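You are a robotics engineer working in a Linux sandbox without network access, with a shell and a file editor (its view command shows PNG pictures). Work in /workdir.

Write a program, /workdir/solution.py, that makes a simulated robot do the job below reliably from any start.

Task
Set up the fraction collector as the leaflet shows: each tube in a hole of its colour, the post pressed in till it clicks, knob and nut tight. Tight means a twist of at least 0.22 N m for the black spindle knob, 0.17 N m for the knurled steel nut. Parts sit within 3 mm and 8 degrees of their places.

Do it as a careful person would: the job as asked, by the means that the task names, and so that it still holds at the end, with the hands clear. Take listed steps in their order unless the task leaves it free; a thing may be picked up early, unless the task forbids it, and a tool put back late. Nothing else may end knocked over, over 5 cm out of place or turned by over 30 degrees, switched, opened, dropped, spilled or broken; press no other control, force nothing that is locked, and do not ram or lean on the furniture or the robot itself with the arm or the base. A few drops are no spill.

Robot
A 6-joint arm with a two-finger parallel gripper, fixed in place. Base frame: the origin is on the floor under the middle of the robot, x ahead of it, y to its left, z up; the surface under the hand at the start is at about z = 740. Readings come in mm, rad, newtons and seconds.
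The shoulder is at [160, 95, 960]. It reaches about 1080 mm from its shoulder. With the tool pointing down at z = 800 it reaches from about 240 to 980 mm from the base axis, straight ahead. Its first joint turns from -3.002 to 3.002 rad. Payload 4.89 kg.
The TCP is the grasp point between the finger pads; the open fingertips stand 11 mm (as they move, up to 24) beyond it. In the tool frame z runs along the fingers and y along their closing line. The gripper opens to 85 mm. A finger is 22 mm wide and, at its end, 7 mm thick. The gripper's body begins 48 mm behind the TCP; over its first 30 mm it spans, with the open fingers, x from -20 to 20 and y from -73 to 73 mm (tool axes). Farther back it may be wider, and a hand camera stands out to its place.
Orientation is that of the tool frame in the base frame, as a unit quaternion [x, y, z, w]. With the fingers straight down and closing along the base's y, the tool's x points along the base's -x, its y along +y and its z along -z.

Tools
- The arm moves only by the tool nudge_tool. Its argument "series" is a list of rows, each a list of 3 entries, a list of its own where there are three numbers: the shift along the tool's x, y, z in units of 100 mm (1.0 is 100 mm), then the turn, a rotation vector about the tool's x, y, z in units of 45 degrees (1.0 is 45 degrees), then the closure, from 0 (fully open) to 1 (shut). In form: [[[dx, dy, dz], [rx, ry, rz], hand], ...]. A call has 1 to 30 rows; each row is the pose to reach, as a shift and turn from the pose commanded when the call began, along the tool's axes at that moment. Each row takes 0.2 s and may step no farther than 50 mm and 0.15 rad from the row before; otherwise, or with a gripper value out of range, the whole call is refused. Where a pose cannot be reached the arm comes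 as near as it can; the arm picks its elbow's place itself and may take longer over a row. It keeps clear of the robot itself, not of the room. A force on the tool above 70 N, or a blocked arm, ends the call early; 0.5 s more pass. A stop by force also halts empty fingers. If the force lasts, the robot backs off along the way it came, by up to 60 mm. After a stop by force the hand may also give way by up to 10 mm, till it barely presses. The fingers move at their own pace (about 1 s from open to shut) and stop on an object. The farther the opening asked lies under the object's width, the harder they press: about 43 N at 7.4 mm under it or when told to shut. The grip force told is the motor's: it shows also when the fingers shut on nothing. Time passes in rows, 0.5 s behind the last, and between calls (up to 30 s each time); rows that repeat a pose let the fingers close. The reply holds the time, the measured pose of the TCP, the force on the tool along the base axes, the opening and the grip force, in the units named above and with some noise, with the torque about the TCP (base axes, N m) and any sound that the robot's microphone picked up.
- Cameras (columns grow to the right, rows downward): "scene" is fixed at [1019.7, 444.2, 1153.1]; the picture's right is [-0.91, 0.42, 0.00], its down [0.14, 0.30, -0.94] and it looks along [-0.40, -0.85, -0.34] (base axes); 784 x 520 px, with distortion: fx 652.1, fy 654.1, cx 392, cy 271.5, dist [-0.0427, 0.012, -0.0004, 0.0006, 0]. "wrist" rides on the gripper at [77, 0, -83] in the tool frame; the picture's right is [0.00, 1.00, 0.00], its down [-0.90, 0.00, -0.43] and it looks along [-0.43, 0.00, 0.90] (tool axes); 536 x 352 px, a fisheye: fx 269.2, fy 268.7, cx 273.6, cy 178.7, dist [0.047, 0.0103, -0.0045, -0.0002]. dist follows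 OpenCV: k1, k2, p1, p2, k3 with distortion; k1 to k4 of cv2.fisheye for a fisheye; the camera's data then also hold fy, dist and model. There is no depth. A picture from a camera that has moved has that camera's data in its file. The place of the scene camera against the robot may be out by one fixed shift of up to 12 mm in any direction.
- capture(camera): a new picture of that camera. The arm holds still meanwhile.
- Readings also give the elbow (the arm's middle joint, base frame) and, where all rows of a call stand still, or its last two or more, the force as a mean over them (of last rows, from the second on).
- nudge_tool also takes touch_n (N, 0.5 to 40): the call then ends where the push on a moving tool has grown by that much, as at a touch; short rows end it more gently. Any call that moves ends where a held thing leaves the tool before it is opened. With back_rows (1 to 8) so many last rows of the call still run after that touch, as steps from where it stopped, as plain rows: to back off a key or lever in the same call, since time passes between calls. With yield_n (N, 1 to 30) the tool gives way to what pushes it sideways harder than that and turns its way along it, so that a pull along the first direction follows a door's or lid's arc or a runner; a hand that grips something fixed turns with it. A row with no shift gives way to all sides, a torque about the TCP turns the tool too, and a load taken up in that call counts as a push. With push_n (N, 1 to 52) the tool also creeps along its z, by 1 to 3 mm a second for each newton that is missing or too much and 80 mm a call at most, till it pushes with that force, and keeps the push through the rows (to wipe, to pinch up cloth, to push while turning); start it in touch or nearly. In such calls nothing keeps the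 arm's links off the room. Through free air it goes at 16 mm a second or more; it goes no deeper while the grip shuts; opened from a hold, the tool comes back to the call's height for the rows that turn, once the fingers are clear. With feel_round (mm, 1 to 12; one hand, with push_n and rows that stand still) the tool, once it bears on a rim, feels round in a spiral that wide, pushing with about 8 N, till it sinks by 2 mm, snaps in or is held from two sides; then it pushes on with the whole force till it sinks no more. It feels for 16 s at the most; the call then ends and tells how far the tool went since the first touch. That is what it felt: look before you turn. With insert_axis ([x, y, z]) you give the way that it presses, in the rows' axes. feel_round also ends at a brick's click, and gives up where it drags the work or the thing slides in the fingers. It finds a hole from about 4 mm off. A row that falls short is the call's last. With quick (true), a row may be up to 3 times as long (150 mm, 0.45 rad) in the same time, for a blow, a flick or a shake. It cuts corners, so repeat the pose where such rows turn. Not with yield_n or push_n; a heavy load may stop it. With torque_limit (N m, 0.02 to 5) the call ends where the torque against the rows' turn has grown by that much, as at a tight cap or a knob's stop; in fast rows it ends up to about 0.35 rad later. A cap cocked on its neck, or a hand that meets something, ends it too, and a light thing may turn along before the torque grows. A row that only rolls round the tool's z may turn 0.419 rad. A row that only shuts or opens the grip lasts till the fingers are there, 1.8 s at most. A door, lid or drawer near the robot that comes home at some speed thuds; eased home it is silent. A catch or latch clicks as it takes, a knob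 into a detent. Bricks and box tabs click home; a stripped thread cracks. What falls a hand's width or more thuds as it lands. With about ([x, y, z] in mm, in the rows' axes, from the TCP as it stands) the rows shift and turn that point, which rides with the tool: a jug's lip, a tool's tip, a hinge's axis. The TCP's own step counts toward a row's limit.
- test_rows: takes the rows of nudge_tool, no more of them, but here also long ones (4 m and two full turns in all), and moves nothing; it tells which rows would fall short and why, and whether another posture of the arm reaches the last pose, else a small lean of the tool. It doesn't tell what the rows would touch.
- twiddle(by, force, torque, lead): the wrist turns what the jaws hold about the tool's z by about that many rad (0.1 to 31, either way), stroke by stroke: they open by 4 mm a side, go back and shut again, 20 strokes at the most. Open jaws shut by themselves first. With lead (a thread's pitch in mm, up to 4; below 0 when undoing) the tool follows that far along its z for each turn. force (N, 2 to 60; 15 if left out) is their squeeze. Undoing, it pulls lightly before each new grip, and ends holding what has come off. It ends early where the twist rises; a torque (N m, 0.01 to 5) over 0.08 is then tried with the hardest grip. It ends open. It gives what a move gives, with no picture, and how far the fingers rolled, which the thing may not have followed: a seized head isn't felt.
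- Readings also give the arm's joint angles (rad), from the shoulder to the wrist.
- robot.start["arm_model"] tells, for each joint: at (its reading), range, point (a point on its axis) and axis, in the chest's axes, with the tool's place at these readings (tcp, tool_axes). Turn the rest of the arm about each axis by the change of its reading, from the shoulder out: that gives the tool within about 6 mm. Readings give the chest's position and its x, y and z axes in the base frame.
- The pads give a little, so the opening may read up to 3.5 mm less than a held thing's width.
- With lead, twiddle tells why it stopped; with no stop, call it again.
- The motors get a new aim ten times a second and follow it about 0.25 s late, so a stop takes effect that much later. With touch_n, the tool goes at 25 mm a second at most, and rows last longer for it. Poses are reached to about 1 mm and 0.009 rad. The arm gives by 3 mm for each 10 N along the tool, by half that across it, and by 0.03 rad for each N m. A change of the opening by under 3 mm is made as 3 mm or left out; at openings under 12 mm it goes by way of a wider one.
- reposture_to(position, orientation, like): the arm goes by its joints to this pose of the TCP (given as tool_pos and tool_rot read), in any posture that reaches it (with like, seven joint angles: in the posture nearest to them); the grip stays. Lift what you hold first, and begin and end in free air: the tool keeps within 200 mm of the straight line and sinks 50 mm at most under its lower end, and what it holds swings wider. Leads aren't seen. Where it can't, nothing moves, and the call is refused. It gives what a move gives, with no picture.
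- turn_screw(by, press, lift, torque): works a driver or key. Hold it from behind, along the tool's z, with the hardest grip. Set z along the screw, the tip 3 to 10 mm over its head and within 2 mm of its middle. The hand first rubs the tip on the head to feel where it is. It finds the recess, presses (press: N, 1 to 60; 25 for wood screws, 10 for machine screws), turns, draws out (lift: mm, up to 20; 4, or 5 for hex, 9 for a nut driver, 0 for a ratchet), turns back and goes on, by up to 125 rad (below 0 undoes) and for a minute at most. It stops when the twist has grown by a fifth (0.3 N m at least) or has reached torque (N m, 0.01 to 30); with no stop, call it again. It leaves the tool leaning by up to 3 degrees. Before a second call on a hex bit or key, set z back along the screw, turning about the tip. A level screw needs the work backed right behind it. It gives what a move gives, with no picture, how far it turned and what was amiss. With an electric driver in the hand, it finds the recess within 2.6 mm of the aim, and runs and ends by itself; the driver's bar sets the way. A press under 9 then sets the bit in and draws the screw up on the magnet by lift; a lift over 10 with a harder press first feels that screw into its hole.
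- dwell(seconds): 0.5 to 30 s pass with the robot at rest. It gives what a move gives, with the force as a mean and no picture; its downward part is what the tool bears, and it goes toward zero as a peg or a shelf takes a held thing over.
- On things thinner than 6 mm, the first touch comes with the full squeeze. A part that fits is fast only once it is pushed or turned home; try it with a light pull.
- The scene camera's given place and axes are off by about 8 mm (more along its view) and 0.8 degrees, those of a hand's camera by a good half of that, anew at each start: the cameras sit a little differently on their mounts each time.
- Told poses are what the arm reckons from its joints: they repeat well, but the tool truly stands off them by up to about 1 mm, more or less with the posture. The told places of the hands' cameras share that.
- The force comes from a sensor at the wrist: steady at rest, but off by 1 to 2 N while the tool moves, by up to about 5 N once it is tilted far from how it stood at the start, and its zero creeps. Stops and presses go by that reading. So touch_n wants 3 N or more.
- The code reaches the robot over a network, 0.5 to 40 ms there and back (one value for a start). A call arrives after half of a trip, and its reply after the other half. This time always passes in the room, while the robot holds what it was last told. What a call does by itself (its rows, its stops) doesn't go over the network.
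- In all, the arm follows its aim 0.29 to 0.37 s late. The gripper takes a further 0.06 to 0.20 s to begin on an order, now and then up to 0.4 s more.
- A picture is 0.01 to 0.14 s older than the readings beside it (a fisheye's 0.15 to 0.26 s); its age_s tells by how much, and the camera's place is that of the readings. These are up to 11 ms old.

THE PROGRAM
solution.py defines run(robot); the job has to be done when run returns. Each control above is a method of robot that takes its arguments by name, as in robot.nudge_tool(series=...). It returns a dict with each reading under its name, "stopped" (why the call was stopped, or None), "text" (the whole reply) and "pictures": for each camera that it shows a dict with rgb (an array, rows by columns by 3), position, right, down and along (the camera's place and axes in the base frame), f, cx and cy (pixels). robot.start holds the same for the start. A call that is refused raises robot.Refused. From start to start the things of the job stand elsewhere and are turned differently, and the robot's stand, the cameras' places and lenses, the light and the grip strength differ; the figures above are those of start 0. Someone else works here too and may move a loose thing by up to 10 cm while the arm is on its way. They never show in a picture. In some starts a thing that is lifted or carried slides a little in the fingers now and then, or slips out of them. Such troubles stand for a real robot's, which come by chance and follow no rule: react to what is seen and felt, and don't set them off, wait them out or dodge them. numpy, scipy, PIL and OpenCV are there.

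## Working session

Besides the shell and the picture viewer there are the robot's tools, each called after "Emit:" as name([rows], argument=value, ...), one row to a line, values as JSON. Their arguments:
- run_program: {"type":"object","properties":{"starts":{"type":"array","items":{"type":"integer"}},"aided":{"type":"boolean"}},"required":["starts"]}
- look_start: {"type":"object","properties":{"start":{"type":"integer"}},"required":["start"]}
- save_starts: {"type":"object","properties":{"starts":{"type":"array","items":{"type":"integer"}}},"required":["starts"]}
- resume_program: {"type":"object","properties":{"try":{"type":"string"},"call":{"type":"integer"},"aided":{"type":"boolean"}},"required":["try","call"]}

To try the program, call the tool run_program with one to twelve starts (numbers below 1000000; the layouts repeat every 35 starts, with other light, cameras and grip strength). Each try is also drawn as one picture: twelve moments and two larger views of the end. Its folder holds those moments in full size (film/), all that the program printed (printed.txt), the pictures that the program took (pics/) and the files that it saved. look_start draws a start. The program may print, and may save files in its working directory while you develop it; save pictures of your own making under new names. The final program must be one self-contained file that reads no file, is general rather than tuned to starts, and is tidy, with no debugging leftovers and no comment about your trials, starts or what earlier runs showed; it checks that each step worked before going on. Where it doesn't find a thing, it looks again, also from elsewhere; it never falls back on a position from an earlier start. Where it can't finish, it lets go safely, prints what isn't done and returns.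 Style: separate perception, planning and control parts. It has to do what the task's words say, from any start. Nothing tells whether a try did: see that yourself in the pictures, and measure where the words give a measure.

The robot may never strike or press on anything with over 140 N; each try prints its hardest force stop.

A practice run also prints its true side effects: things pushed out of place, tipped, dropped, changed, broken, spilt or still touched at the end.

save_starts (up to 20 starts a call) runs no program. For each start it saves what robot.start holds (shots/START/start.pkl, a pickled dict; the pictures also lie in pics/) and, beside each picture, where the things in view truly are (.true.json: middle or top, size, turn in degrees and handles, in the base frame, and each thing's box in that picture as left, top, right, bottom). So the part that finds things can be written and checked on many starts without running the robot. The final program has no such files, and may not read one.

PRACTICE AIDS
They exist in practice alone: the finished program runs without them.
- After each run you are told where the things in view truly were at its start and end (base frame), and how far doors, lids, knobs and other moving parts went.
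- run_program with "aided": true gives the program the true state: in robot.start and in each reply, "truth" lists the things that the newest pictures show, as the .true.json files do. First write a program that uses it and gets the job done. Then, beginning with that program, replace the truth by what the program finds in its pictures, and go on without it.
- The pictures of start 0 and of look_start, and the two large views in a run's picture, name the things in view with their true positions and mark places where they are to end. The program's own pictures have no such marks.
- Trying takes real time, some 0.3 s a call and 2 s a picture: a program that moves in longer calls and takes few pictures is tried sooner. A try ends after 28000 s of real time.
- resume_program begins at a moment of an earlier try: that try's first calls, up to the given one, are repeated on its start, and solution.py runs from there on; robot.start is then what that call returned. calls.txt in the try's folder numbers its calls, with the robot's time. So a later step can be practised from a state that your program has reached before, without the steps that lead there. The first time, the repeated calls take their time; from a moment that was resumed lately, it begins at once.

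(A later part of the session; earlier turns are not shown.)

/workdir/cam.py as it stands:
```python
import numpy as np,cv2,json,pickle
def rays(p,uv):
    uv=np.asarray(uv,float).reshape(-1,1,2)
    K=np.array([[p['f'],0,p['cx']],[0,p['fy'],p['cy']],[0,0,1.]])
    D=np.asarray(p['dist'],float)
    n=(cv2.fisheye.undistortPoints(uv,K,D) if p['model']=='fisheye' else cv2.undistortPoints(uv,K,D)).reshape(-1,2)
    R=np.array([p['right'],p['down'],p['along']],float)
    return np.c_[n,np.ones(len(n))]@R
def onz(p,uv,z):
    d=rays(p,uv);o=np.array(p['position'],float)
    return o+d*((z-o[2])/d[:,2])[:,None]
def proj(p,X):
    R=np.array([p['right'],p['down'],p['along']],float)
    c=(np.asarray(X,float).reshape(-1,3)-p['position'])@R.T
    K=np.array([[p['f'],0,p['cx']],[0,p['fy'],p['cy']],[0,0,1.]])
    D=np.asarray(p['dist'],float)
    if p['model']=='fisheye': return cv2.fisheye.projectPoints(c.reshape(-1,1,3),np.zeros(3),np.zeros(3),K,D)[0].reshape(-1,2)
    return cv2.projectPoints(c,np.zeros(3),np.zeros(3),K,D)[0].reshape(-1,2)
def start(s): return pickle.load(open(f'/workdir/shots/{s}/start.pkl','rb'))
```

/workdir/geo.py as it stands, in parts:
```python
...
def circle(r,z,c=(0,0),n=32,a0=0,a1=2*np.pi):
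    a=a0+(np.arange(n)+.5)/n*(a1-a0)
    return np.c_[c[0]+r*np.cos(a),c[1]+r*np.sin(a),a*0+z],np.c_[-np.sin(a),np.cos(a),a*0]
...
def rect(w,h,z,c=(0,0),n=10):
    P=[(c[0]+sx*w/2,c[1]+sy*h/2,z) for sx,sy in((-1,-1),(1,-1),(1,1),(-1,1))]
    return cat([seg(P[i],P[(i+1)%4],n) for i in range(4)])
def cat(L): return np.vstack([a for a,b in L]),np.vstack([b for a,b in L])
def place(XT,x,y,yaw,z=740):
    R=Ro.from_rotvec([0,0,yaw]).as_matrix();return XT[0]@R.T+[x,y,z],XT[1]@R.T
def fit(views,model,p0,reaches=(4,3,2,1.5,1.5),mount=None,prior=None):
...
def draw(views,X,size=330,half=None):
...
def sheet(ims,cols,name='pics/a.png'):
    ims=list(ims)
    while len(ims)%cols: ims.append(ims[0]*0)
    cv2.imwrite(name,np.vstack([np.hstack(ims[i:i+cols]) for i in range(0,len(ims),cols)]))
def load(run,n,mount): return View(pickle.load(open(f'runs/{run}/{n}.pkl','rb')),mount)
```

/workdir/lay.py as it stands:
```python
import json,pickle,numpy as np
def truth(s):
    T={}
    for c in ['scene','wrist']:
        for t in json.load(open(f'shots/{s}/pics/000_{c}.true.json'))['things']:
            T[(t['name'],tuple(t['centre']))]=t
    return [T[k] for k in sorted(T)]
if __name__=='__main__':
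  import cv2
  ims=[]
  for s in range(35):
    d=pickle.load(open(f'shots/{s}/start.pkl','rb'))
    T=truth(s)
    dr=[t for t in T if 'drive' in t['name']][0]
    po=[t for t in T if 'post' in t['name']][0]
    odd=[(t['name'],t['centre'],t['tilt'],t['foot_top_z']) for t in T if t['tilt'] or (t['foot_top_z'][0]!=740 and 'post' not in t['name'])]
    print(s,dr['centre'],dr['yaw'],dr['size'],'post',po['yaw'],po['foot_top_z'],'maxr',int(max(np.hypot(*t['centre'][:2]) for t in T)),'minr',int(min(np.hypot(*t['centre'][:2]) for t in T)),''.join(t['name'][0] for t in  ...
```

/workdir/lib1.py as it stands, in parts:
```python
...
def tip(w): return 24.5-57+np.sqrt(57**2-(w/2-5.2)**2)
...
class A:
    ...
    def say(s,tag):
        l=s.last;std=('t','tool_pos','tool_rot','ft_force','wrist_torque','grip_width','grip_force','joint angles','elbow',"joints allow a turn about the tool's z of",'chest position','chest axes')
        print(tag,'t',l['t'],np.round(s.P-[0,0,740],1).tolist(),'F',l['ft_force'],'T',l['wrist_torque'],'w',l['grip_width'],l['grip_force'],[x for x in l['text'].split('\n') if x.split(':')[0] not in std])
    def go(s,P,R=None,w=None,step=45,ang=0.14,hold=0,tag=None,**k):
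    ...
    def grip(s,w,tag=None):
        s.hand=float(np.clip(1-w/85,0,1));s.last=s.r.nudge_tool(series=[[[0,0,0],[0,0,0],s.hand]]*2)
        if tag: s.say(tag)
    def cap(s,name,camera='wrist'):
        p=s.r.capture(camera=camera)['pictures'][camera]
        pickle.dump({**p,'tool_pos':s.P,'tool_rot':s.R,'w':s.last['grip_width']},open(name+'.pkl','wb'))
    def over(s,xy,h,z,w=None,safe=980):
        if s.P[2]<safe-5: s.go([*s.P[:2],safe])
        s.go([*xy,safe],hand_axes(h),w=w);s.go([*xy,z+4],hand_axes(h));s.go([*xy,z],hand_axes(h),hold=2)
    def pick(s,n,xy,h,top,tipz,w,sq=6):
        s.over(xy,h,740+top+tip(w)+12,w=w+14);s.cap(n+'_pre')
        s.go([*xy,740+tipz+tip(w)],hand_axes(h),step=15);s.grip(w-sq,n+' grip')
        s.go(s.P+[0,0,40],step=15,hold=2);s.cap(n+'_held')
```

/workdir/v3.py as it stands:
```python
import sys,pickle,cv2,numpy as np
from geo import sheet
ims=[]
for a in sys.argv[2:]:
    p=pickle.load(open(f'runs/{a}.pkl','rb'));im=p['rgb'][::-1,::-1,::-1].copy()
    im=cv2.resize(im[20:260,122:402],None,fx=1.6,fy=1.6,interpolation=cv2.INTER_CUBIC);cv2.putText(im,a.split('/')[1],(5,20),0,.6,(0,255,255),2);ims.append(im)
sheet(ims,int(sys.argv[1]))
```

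View /workdir/pics/a.png

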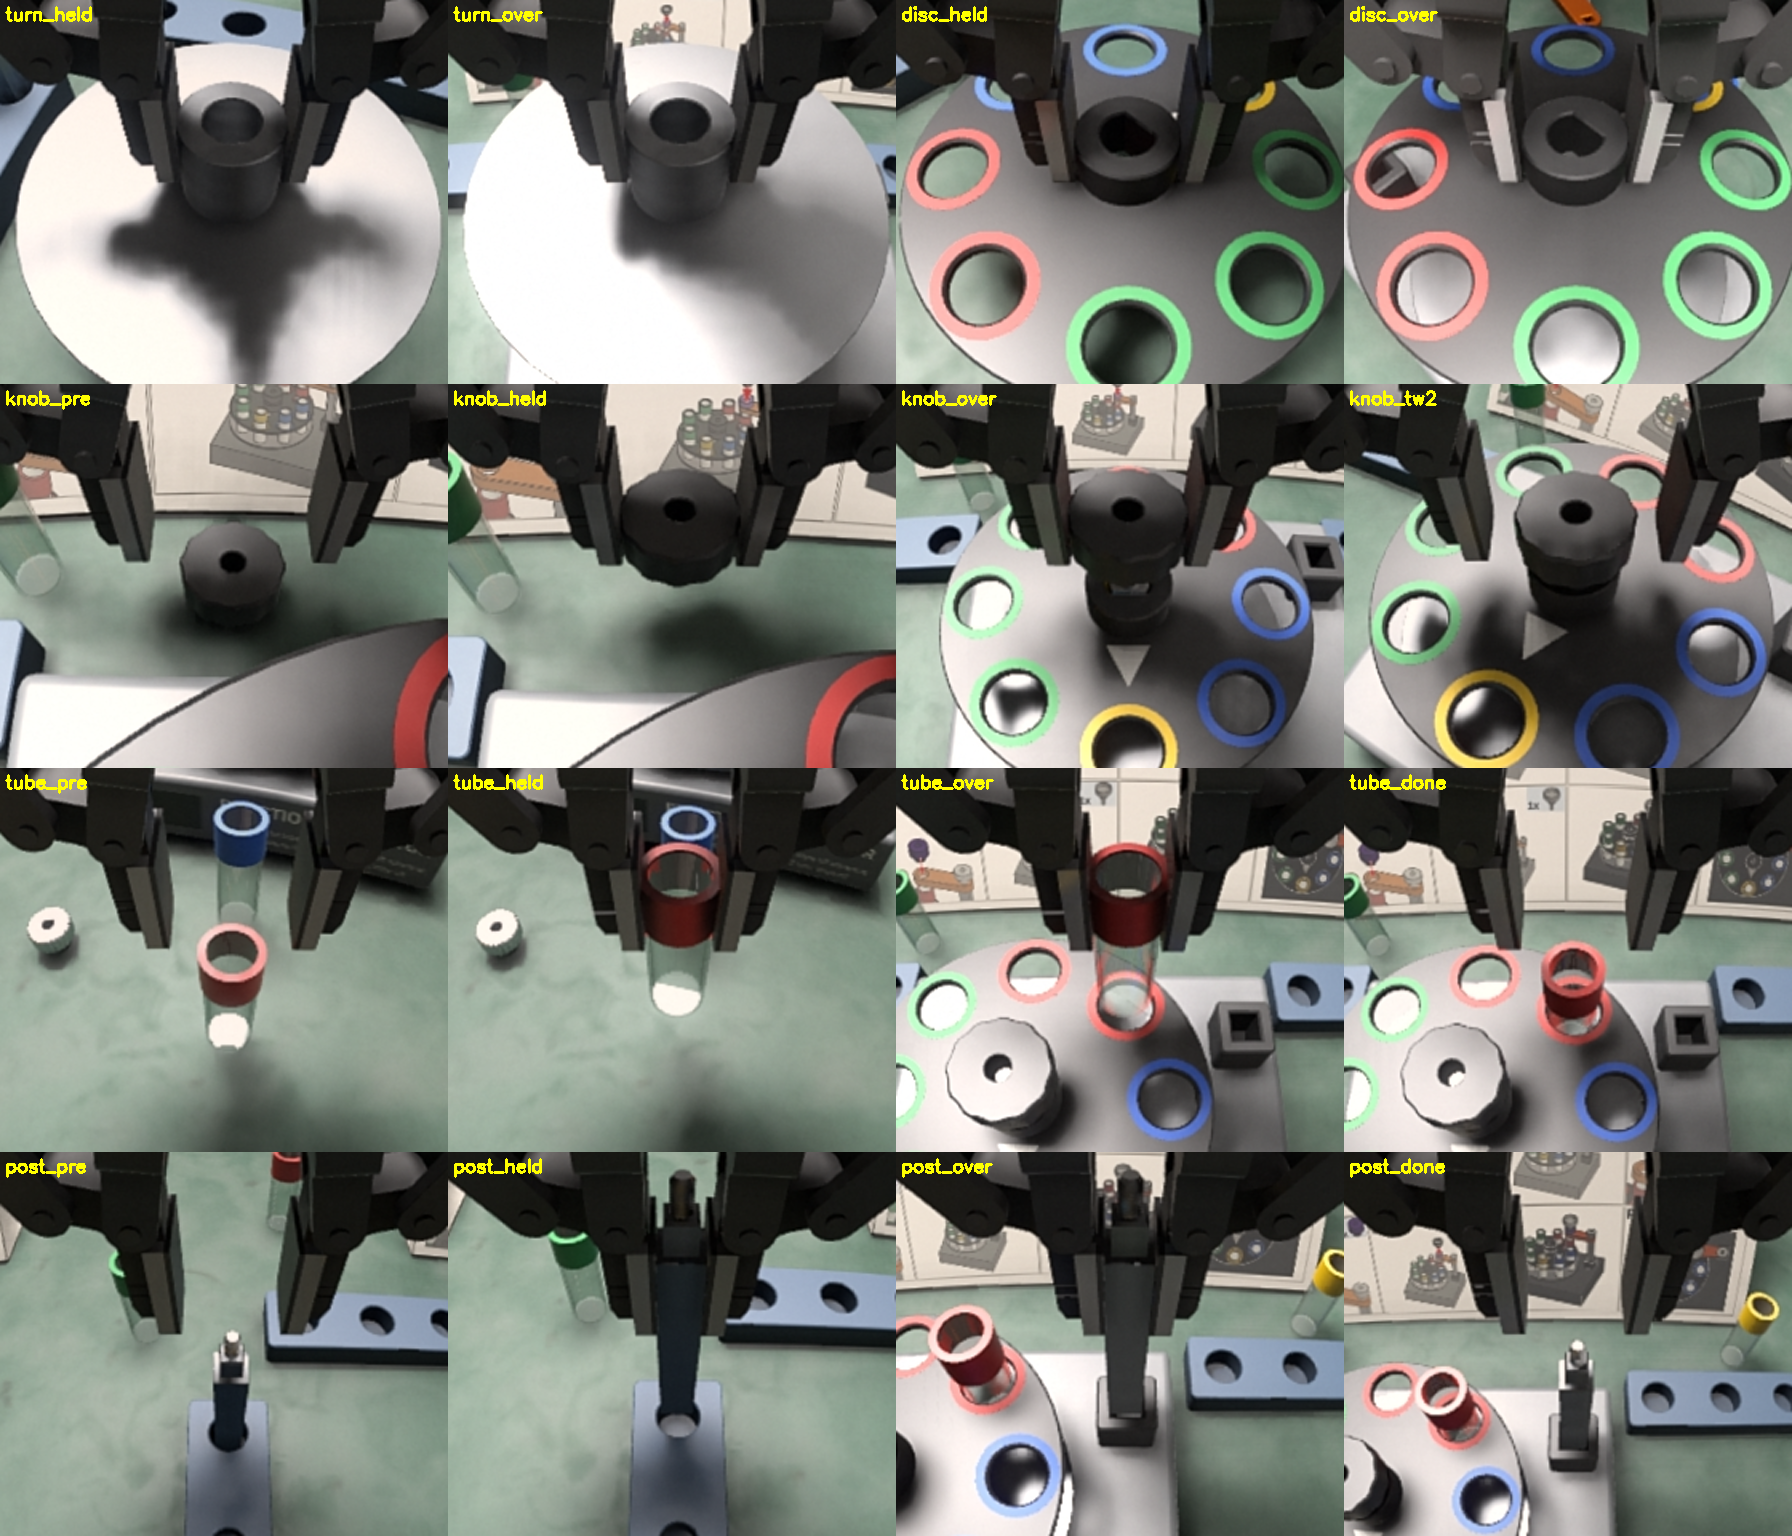

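```bash
cd /workdir; tail -1 runs/011_start0/calls.txt; cat lib1.py > solution.py; cat >> solution.py <<'E'
def run(robot):
    robot.start=robot.dwell(seconds=0.5)
    a=A(robot,1-30/85);r=np.radians
    S=np.array([672.1,-402.8]);Y=r(-135)
    D=lambda u,v:S+np.array([[np.cos(Y),-np.sin(Y)],[np.sin(Y),np.cos(Y)]])@[u,v]
    t=tip(14);K=np.array([630.5,-502.5])
    a.go([*K,740+51+64+t],step=15);a.grip(0,'regrip')
    for i in range(9):
        P=a.P+[0,0,-2];a.go(P,hold=2,tag='press')
        if a.last['ft_force'][2]>40: break
    a.grip(30,'open');a.go(a.P+[0,0,70],hold=2);a.cap('post_done')
    y=0.385;c=np.array([391.6,-394.7])+(29.6-14)*np.array([np.cos(y),np.sin(y)])
    a.pick('arm',c,y,12,2,25)
    t=tip(25);H=K-14*np.array([np.cos(Y),np.sin(Y)])
    a.over(H,Y,740+168+2+t,safe=1000);a.cap('arm_over');a.say('over')
    a.go([*H,740+139+2+t],touch_n=6,step=3,tag='arm down')
    a.grip(40,'open');a.go(a.P+[0,0,50],hold=2);a.cap('arm_done')
    a.pick('nut',(606,-218.6),r(-30),16,4,25,sq=7)
    a.over(K,r(-45),740+168+4+t,safe=1000);a.cap('nut_over');a.say('over')
    a.go([*K,740+150+4+t],touch_n=4,step=2,tag='nut down')
    for i in range(5):
        a.last=robot.twiddle(by=31,force=25,torque=0.24,lead=1.0);a.say('tw')
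        if a.last['stopped'] or 'rose' in a.last['text']: break
    a.cap('nut_done')
E
```

```text
123 317.6 s capture
```

Emit:
resume_program(try="011_start0", call=123)

```text
start 0: the program ran to its end; ended at 402 s after 50 calls; force stops 0; side effects: none; picture: runs/012_start0/film.png
truly, at the start (base frame, mm): collector drive middle [655.0, -414.0, 802.0], turned -135.0 degrees; silver turntable middle [793.0, -239.0, 758.0], turned -138.0 degrees; black tube disc middle [396.0, -592.0, 750.0], turned -36.0 degrees; red collection tube middle [1013.0, -346.0, 775.0], turned -49.0 degrees; red collection tube middle [502.0, -272.0, 775.0], turned 9.0 degrees; green collection tube middle [1006.0, -200.0, 775.0], turned 166.0 degrees; green collection tube middle [492.0, -466.0, 775.0], turned 161.0 degrees; green collection tube middle [850.0, -426.0, 775.0], turned 140.0 degrees; yellow collection tube middle [604.0, -666.0, 775.0], turned 21.0 degrees; blue collection tube middle [863.0, -41.0, 775.0], turned -175.0 degrees; blue collection tube middle [561.0, -311.0, 775.0], turned 165.0 degrees; orange drip arm middle [391.0, -395.0, 746.0], turned 22.0 degrees; purple drop counter middle [750.0, -92.0, 752.0], turned -115.0 degrees; steel drip cup middle [639.0, 17.0, 765.0], turned -89.0 degrees; black spindle knob middle [789.0, -475.0, 751.0], turned -127.0 degrees; square post middle [909.0, -180.0, 802.0], turned -135.0 degrees
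truly, at the end (base frame, mm): collector drive middle [655.0, -414.0, 802.0], turned -135.0 degrees; silver turntable middle [672.0, -402.0, 814.0], turned -151.0 degrees; black tube disc middle [672.0, -403.0, 842.0], turned -135.0 degrees; red collection tube middle [1013.0, -346.0, 775.0], turned -49.0 degrees; red collection tube middle [673.0, -460.0, 835.0], turned -4.0 degrees; green collection tube middle [1006.0, -200.0, 775.0], turned 166.0 degrees; green collection tube middle [492.0, -466.0, 775.0], turned 161.0 degrees; green collection tube middle [850.0, -426.0, 775.0], turned 140.0 degrees; yellow collection tube middle [604.0, -666.0, 775.0], turned 21.0 degrees; blue collection tube middle [863.0, -41.0, 775.0], turned -175.0 degrees; blue collection tube middle [561.0, -311.0, 775.0], turned 165.0 degrees; orange drip arm middle [652.0, -481.0, 891.0], turned -135.0 degrees; purple drop counter middle [750.0, -92.0, 752.0], turned -115.0 degrees; steel drip cup middle [639.0, 17.0, 765.0], turned -89.0 degrees; black spindle knob middle [672.0, -403.0, 863.0], turned -153.0 degrees; square post middle [630.0, -502.0, 848.0], turned -135.0 degrees
']
press t 324.2 [630.5, -503.0, 139.4] F [-1.0, 0.6, 8.1] T [0.07, 0.08, -0.02] w 14.0 42.2 ['mean force: [-0.85, 0.47, 8.04]']
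press t 325.4 [630.5, -503.0, 139.3] F [-1.7, 1.3, 12.2] T [0.13, 0.11, -0.02] w 14.0 42.9 ['mean force: [-1.56, 1.32, 11.94]']
press t 326.6 [630.5, -503.0, 139.2] F [-2.1, 2.0, 16.0] T [0.15, 0.16, -0.03] w 14.0 42.6 ['mean force: [-2.06, 2.04, 15.87]']
press t 327.8 [630.0, -502.8, 138.3] F [-4.9, 0.3, 18.2] T [0.22, 0.08, -0.01] w 14.0 42.7 ['mean force: [-4.48, 0.35, 17.86]', 'heard: snap']
press t 329.0 [630.0, -502.7, 138.3] F [-4.1, 0.8, 21.5] T [0.2, 0.16, -0.02] w 14.0 42.5 ['mean force: [-4.08, 0.63, 21.43]']
press t 330.2 [630.0, -502.7, 138.3] F [-4.4, 1.4, 25.4] T [0.24, 0.2, -0.03] w 14.0 42.8 ['mean force: [-4.54, 1.28, 25.3]']
press t 331.4 [630.0, -502.7, 138.3] F [-5.2, 2.1, 29.2] T [0.23, 0.19, -0.03] w 14.0 42.9 ['mean force: [-5.07, 2.03, 29.05]']
press t 332.6 [630.0, -502.7, 138.3] F [-5.7, 2.7, 33.0] T [0.21, 0.2, -0.03] w 14.0 43.2 ['mean force: [-5.78, 2.81, 32.77]']
open t 334.8 [629.9, -502.7, 138.3] F [-0.5, -0.5, 0.2] T [0.09, -0.07, 0.0] w 29.6 0.0 ['mean force: [-0.32, -0.5, 0.23]']
arm grip t 345.4 [406.2, -388.6, 26.1] F [0.0, 0.0, 0.2] T [0.03, 0.0, 0.0] w 25.6 25.2 ['mean force: [0.19, -0.11, 0.11]']
over t 355.5 [640.0, -492.8, 194.1] F [-0.1, -0.3, -0.3] T [0.05, 0.0, 0.0] w 25.6 25.7 ['mean force: [-0.15, -0.38, -0.31]']
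arm down t 357.9 [639.1, -493.9, 174.2] F [-2.0, -3.3, -2.4] T [0.07, -0.04, 0.0] w 25.6 25.4 ["stopped in row 9: the force on the tool changed by as much as was asked; the commanded pose now lies on the row's line, as far along as the tool got"]
open t 359.3 [640.2, -492.4, 175.3] F [-0.7, -0.2, 0.2] T [0.04, -0.1, -0.01] w 40.4 0.1 ['mean force: [-0.97, -0.7, -0.34]']
nut grip t 370.7 [606.6, -219.1, 27.8] F [-0.2, -0.4, 0.6] T [0.06, -0.03, 0.0] w 24.1 25.2 ['mean force: [-0.19, -0.11, 0.45]']
over t 379.8 [630.5, -502.8, 196.6] F [-0.2, -0.4, -0.2] T [0.08, -0.03, 0.0] w 24.1 25.3 ['mean force: [-0.12, -0.25, -0.5]']
nut down t 381.1 [630.6, -502.9, 194.4] F [-0.4, 0.0, 0.2] T [-0.01, -0.03, -0.01] w 24.1 25.2 ["stopped in row 4: the force on the tool changed by as much as was asked; the commanded pose now lies on the row's line, as far along as the tool got"]
tw t 402.0 [630.7, -502.5, 190.9] F [0.6, -0.1, 0.0] T [0.02, 0.1, -0.02] w 0.0 34.1 ['mean force: [0.42, -0.16, -0.09]', 'heard: thud', 'fingers rolled: 2.793', 'strokes: 2', 'stopped: the grip shut on nothing']
```

```bash
cd /workdir; head -12 runs/012_start0/printed.txt | cut -c1-230;  tail -1 runs/012_start0/calls.txt
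```

```text
regrip t 321.8 [630.4, -502.8, 139.5] F [-0.2, -0.7, 0.6] T [0.01, 0.06, -0.01] w 14.0 42.8 ['mean force: [-0.08, -0.4, 0.46]']
press t 323.0 [630.4, -502.9, 139.5] F [-0.5, -0.1, 4.3] T [0.05, 0.08, -0.02] w 14.0 43.1 ['mean force: [-0.54, -0.1, 4.12]']
press t 324.2 [630.5, -503.0, 139.4] F [-1.0, 0.6, 8.1] T [0.07, 0.08, -0.02] w 14.0 42.2 ['mean force: [-0.85, 0.47, 8.04]']
press t 325.4 [630.5, -503.0, 139.3] F [-1.7, 1.3, 12.2] T [0.13, 0.11, -0.02] w 14.0 42.9 ['mean force: [-1.56, 1.32, 11.94]']
press t 326.6 [630.5, -503.0, 139.2] F [-2.1, 2.0, 16.0] T [0.15, 0.16, -0.03] w 14.0 42.6 ['mean force: [-2.06, 2.04, 15.87]']
press t 327.8 [630.0, -502.8, 138.3] F [-4.9, 0.3, 18.2] T [0.22, 0.08, -0.01] w 14.0 42.7 ['mean force: [-4.48, 0.35, 17.86]', 'heard: snap']
press t 329.0 [630.0, -502.7, 138.3] F [-4.1, 0.8, 21.5] T [0.2, 0.16, -0.02] w 14.0 42.5 ['mean force: [-4.08, 0.63, 21.43]']
press t 330.2 [630.0, -502.7, 138.3] F [-4.4, 1.4, 25.4] T [0.24, 0.2, -0.03] w 14.0 42.8 ['mean force: [-4.54, 1.28, 25.3]']
press t 331.4 [630.0, -502.7, 138.3] F [-5.2, 2.1, 29.2] T [0.23, 0.19, -0.03] w 14.0 42.9 ['mean force: [-5.07, 2.03, 29.05]']
press t 332.6 [630.0, -502.7, 138.3] F [-5.7, 2.7, 33.0] T [0.21, 0.2, -0.03] w 14.0 43.2 ['mean force: [-5.78, 2.81, 32.77]']
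open t 334.8 [629.9, -502.7, 138.3] F [-0.5, -0.5, 0.2] T [0.09, -0.07, 0.0] w 29.6 0.0 ['mean force: [-0.32, -0.5, 0.23]']
arm grip t 345.4 [406.2, -388.6, 26.1] F [0.0, 0.0, 0.2] T [0.03, 0.0, 0.0] w 25.6 25.2 ['mean force: [0.19, -0.11, 0.11]']
173 402.1 s capture
```

```bash
cd /workdir
python3 v3.py 4 012_start0/{arm_pre,arm_held,arm_over,arm_done,nut_pre,nut_held,nut_over,nut_done}
cat > m5.py <<'E'
from geo import *
mount=np.load('mount0.npy')
def rr(x,y,z,ro,ri): return place(cat([circle(ro,z),circle(ri,z,n=16)]),x,y,0)
W=[load('007_start0',f'nut_{i}',mount) for i in range(3)]+[load('012_start0','nut_pre',mount),load('011_start0','tube_pre',mount),load('011_start0','tube_held',mount)]
for v in W: fit([v],lambda x,y,ro,ri:rr(x,y,16,ro,ri),dict(x=604.5,y=-218.5,ro=12,ri=3.4),reaches=(5,3,2,1.5,1.5))
fit(W[3:]+W[1:2],rr,dict(x=604.5,y=-218.5,z=16,ro=12,ri=3.4),reaches=(3,2,1.5,1.5))
E
python3 m5.py
```

```text
{'x': 606.011, 'y': -218.614, 'ro': 11.09, 'ri': 4.893} med [0.52]
{'x': 601.047, 'y': -216.434, 'ro': 11.928, 'ri': 3.427} med [0.17]
{'x': 604.147, 'y': -218.769, 'ro': 10.737, 'ri': 5.02} med [0.24]
{'x': 605.952, 'y': -218.348, 'ro': 10.883, 'ri': 4.685} med [0.34]
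{'x': 604.5, 'y': -218.5, 'ro': 12.0, 'ri': 3.4} med []
{'x': 604.5, 'y': -218.5, 'ro': 12.0, 'ri': 3.4} med []
{'x': 606.777, 'y': -218.901, 'z': 12.738, 'ro': 12.386, 'ri': 3.536} med [0.75, 0.17]
```

View /workdir/pics/a.png

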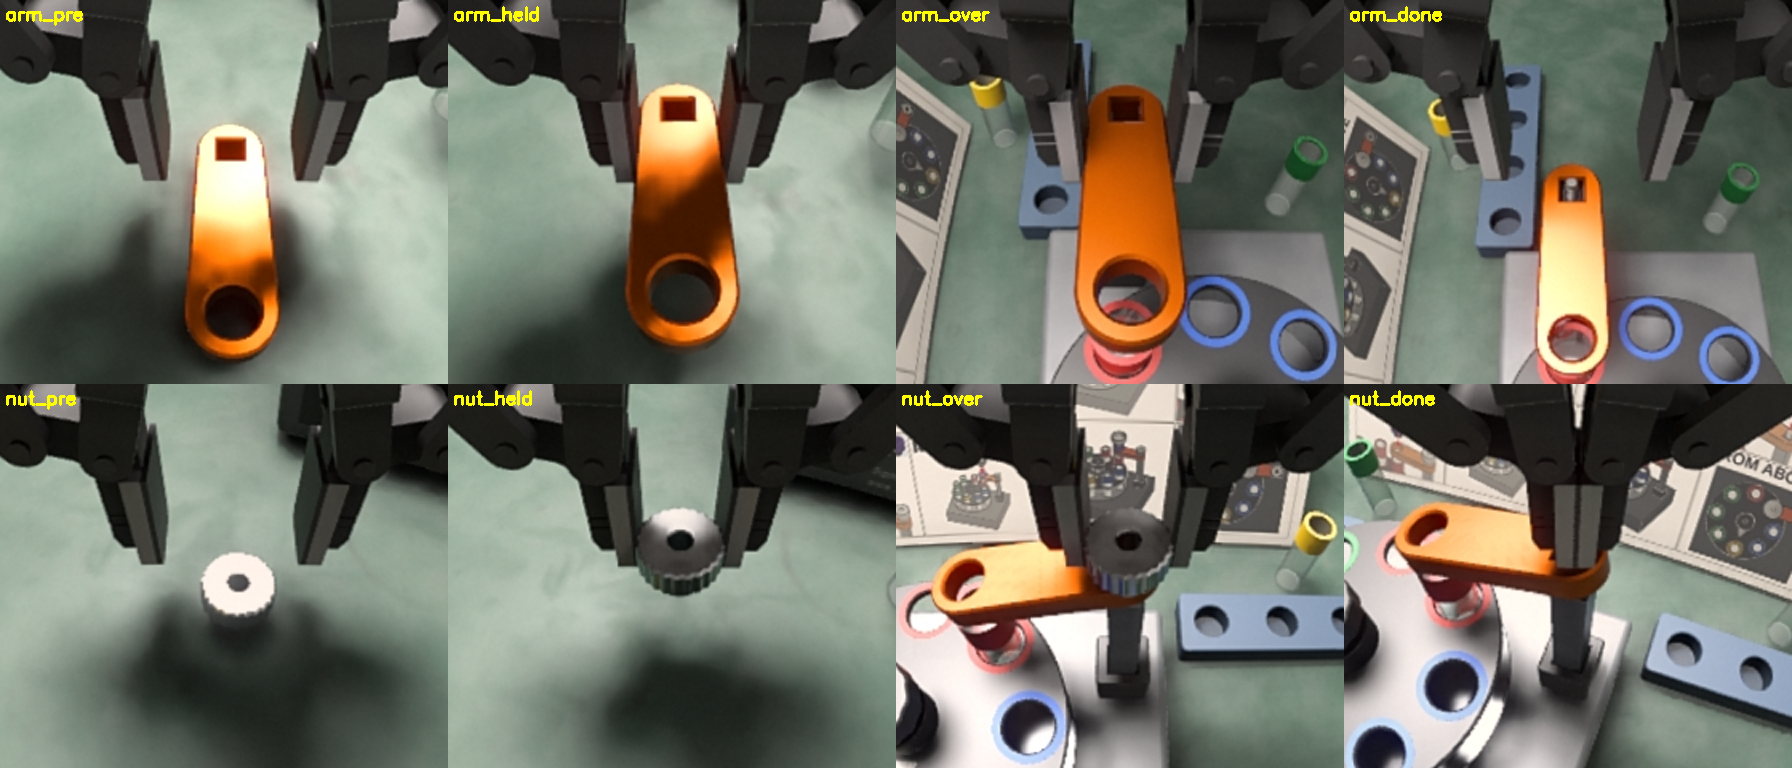

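```bash
cd /workdir; cat > lay2.py <<'E'
from lay import *
import cv2
im=np.full((700,1300,3),255,np.uint8);rb=[];rr=[]
col={'red':(0,0,255),'green':(0,160,0),'blue':(255,0,0),'yellow':(0,200,220),'purple':(200,0,160),'orange':(0,120,255),'steel':(150,150,150),'black':(0,0,0),'silver':(190,190,190),'square':(120,80,0),'collector':(90,90,90)}
far={}
for s in range(35):
    T=truth(s);dr=[t for t in T if 'drive' in t['name']][0];b0=np.arctan2(dr['centre'][1],dr['centre'][0]-60)
    for t in T:
        x,y=t['centre'][:2];b=np.degrees(np.arctan2(y,x-60)-b0);r=np.hypot(x-60,y);rb.append(b);rr.append(r)
        k=t['name'].split()[-1];far.setdefault(k,[]).append(r)
        if s in (9,31,16): continue
        a=np.radians(dr['yaw']);d=np.array([x,y])-dr['centre'][:2];u,v=d@[np.cos(a),np.sin(a)],d@[-np.sin(a),np.cos(a)]
        cv2.circle(im,(int(650+u),int(380-v)),int(min(t['size'][0],40)/2*0.5),col[t['name'].split()[0]],-1 if 'tube' in t['name'][-4:] else 2)
cv2.rectangle(im,(545,292),(755,468),(0,0,0));cv2.line(im,(650-228,380-157),(650+172,380-157),(0,0,255),2)
for u in range(-600,601,100): cv2.putText(im,str(u),(640+u,690),0,.4,0)
cv2.imwrite('pics/a.png',im);print(min(rb),max(rb),min(rr),max(rr))
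for k,v in far.items(): print(k,int(min(v)),int(max(v)),int(np.sum(np.array(v)>905)),len(v))
E
python3 lay2.py
```

```text
-38.42111032762115 44.92793749449887 310.72174046886386 1018.5288410251327
knob 310 870 0 35
disc 387 823 0 35
tube 342 1018 49 279
drive 597 745 0 35
arm 375 630 0 35
counter 383 898 0 35
turntable 447 797 0 35
post 485 928 2 35
cup 378 1000 2 35
nut 457 457 0 1
```

View /workdir/pics/a.png

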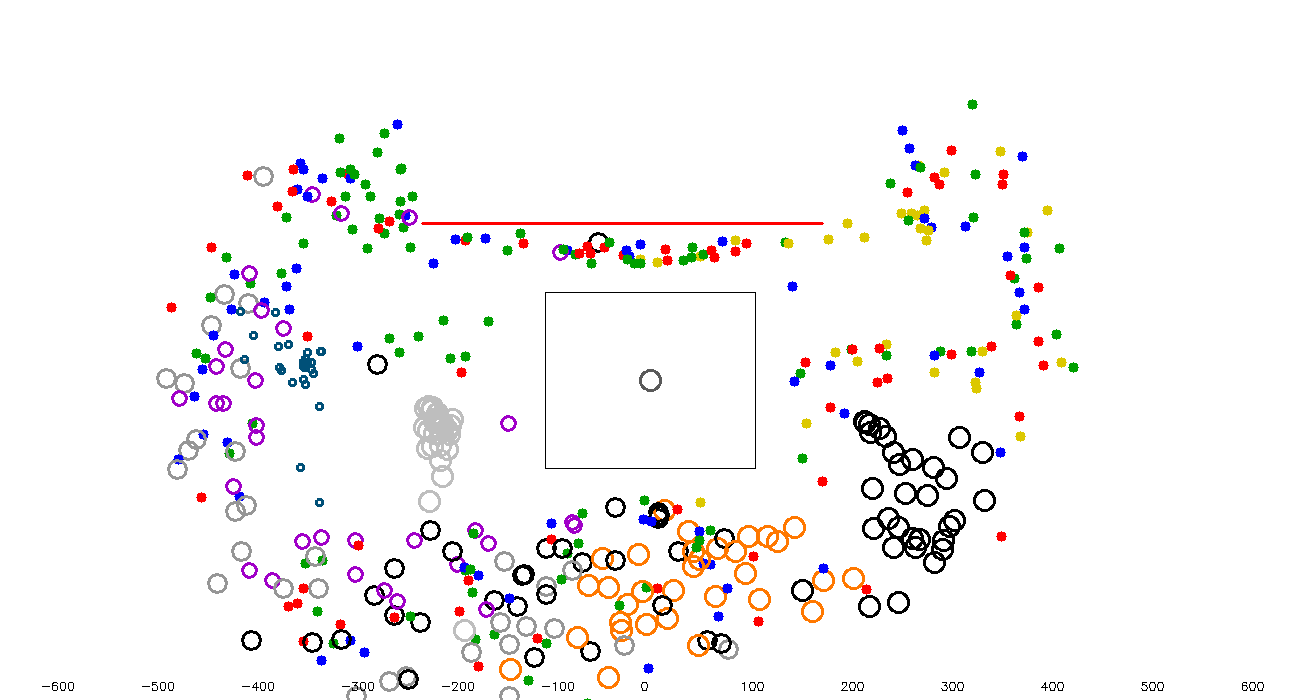

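```bash
cd /workdir; python3 - <<'E'
from lay import *
print({(tuple(pickle.load(open(f'shots/{s}/start.pkl','rb'))['arm_model']['point'][0]),) for s in range(35)})
for s in range(35):
    for t in truth(s):
        if 'nut' in t['name']: print(s,t)
print({tuple(np.round(pickle.load(open(f'shots/{s}/start.pkl','rb'))['pictures']['wrist']['dist'],4))+tuple(pickle.load(open(f'shots/{s}/start.pkl','rb'))['pictures']['wrist'][k] for k in ('f','fy','cx','cy')) for s in range(35)})
E
cat > m6.py <<'E'
from geo import *
from cam import rays
mount=np.load('mount0.npy')
# nut, several inits
def rr(x,y,z,ro,ri): return place(cat([circle(ro,z),circle(ri,z,n=16)]),x,y,0)
W=[load('007_start0',f'nut_{i}',mount) for i in range(3)]+[load('012_start0','nut_pre',mount)]
q=fit(W,rr,dict(x=602,y=-217,z=16,ro=12,ri=3.4),reaches=(3,2,1.5,1.5))
ims=draw([W[1]],np.vstack([place(circle(r,z),q['x'],q['y'],0)[0] for r,z in((12,q['z']),(12,6),(8,0))]),480)
V6=lambda n,a:load('006_start0',f'{n}_{a}',mount)
P=lambda L,x,y:np.vstack([place(circle(r,z),x,y,0)[0] for r,z in L])
ims+=draw([V6('counter',50)],P(((14,25),(14,11),(8.5,0)),750.5,-91.3),480)
ims+=draw([V6('cup',50)],P(((19,51),(19,40),(7,22),(7,18),(3.5,0)),639.6,17.4),480)
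ims+=draw([V6('tube',50)],P(((12,71.6),(12,54),(11,0)),502.1,-271.4),480)
ims+=draw([load('004_start0','leaf_0.2_50',mount),load('009_start0','knob_pre',mount)],P(((17.5,22),(17.5,8),(12,0)),789.2,-474.8),480)
ims+=draw([V6('post',50)],np.vstack([place(rect(w,w,z),909.3,-179.85,-2.35)[0] for w,z in((14,98),(9.6,109),(9.6,98))]),480)
ims+=draw([V6('spindle',50)],P(((17.6,56),(17.6,50),(8,110.5),(4,122.5)),672.1,-402.75),480)
sheet(ims,4)
E
python3 m6.py
```

```text
{((60.0, 0.0, 0.0),)}
9 {'name': 'knurled steel nut', 'centre': [492.0, 150.0, 749.0], 'size': [25.0, 25.0, 18.0], 'yaw': -89.0, 'tilt': 0, 'foot_top_z': [740.0, 758.0], 'box': [80, 208, 96, 224]}
{(np.float64(0.047), np.float64(0.0103), np.float64(-0.0045), np.float64(-0.0002), 269.2, 268.7, 273.6, 178.7)}
{'x': 597.687, 'y': -215.124, 'z': 17.922, 'ro': 11.819, 'ri': 3.56} med [0.51, 0.25, 0.18, 0.2]
```

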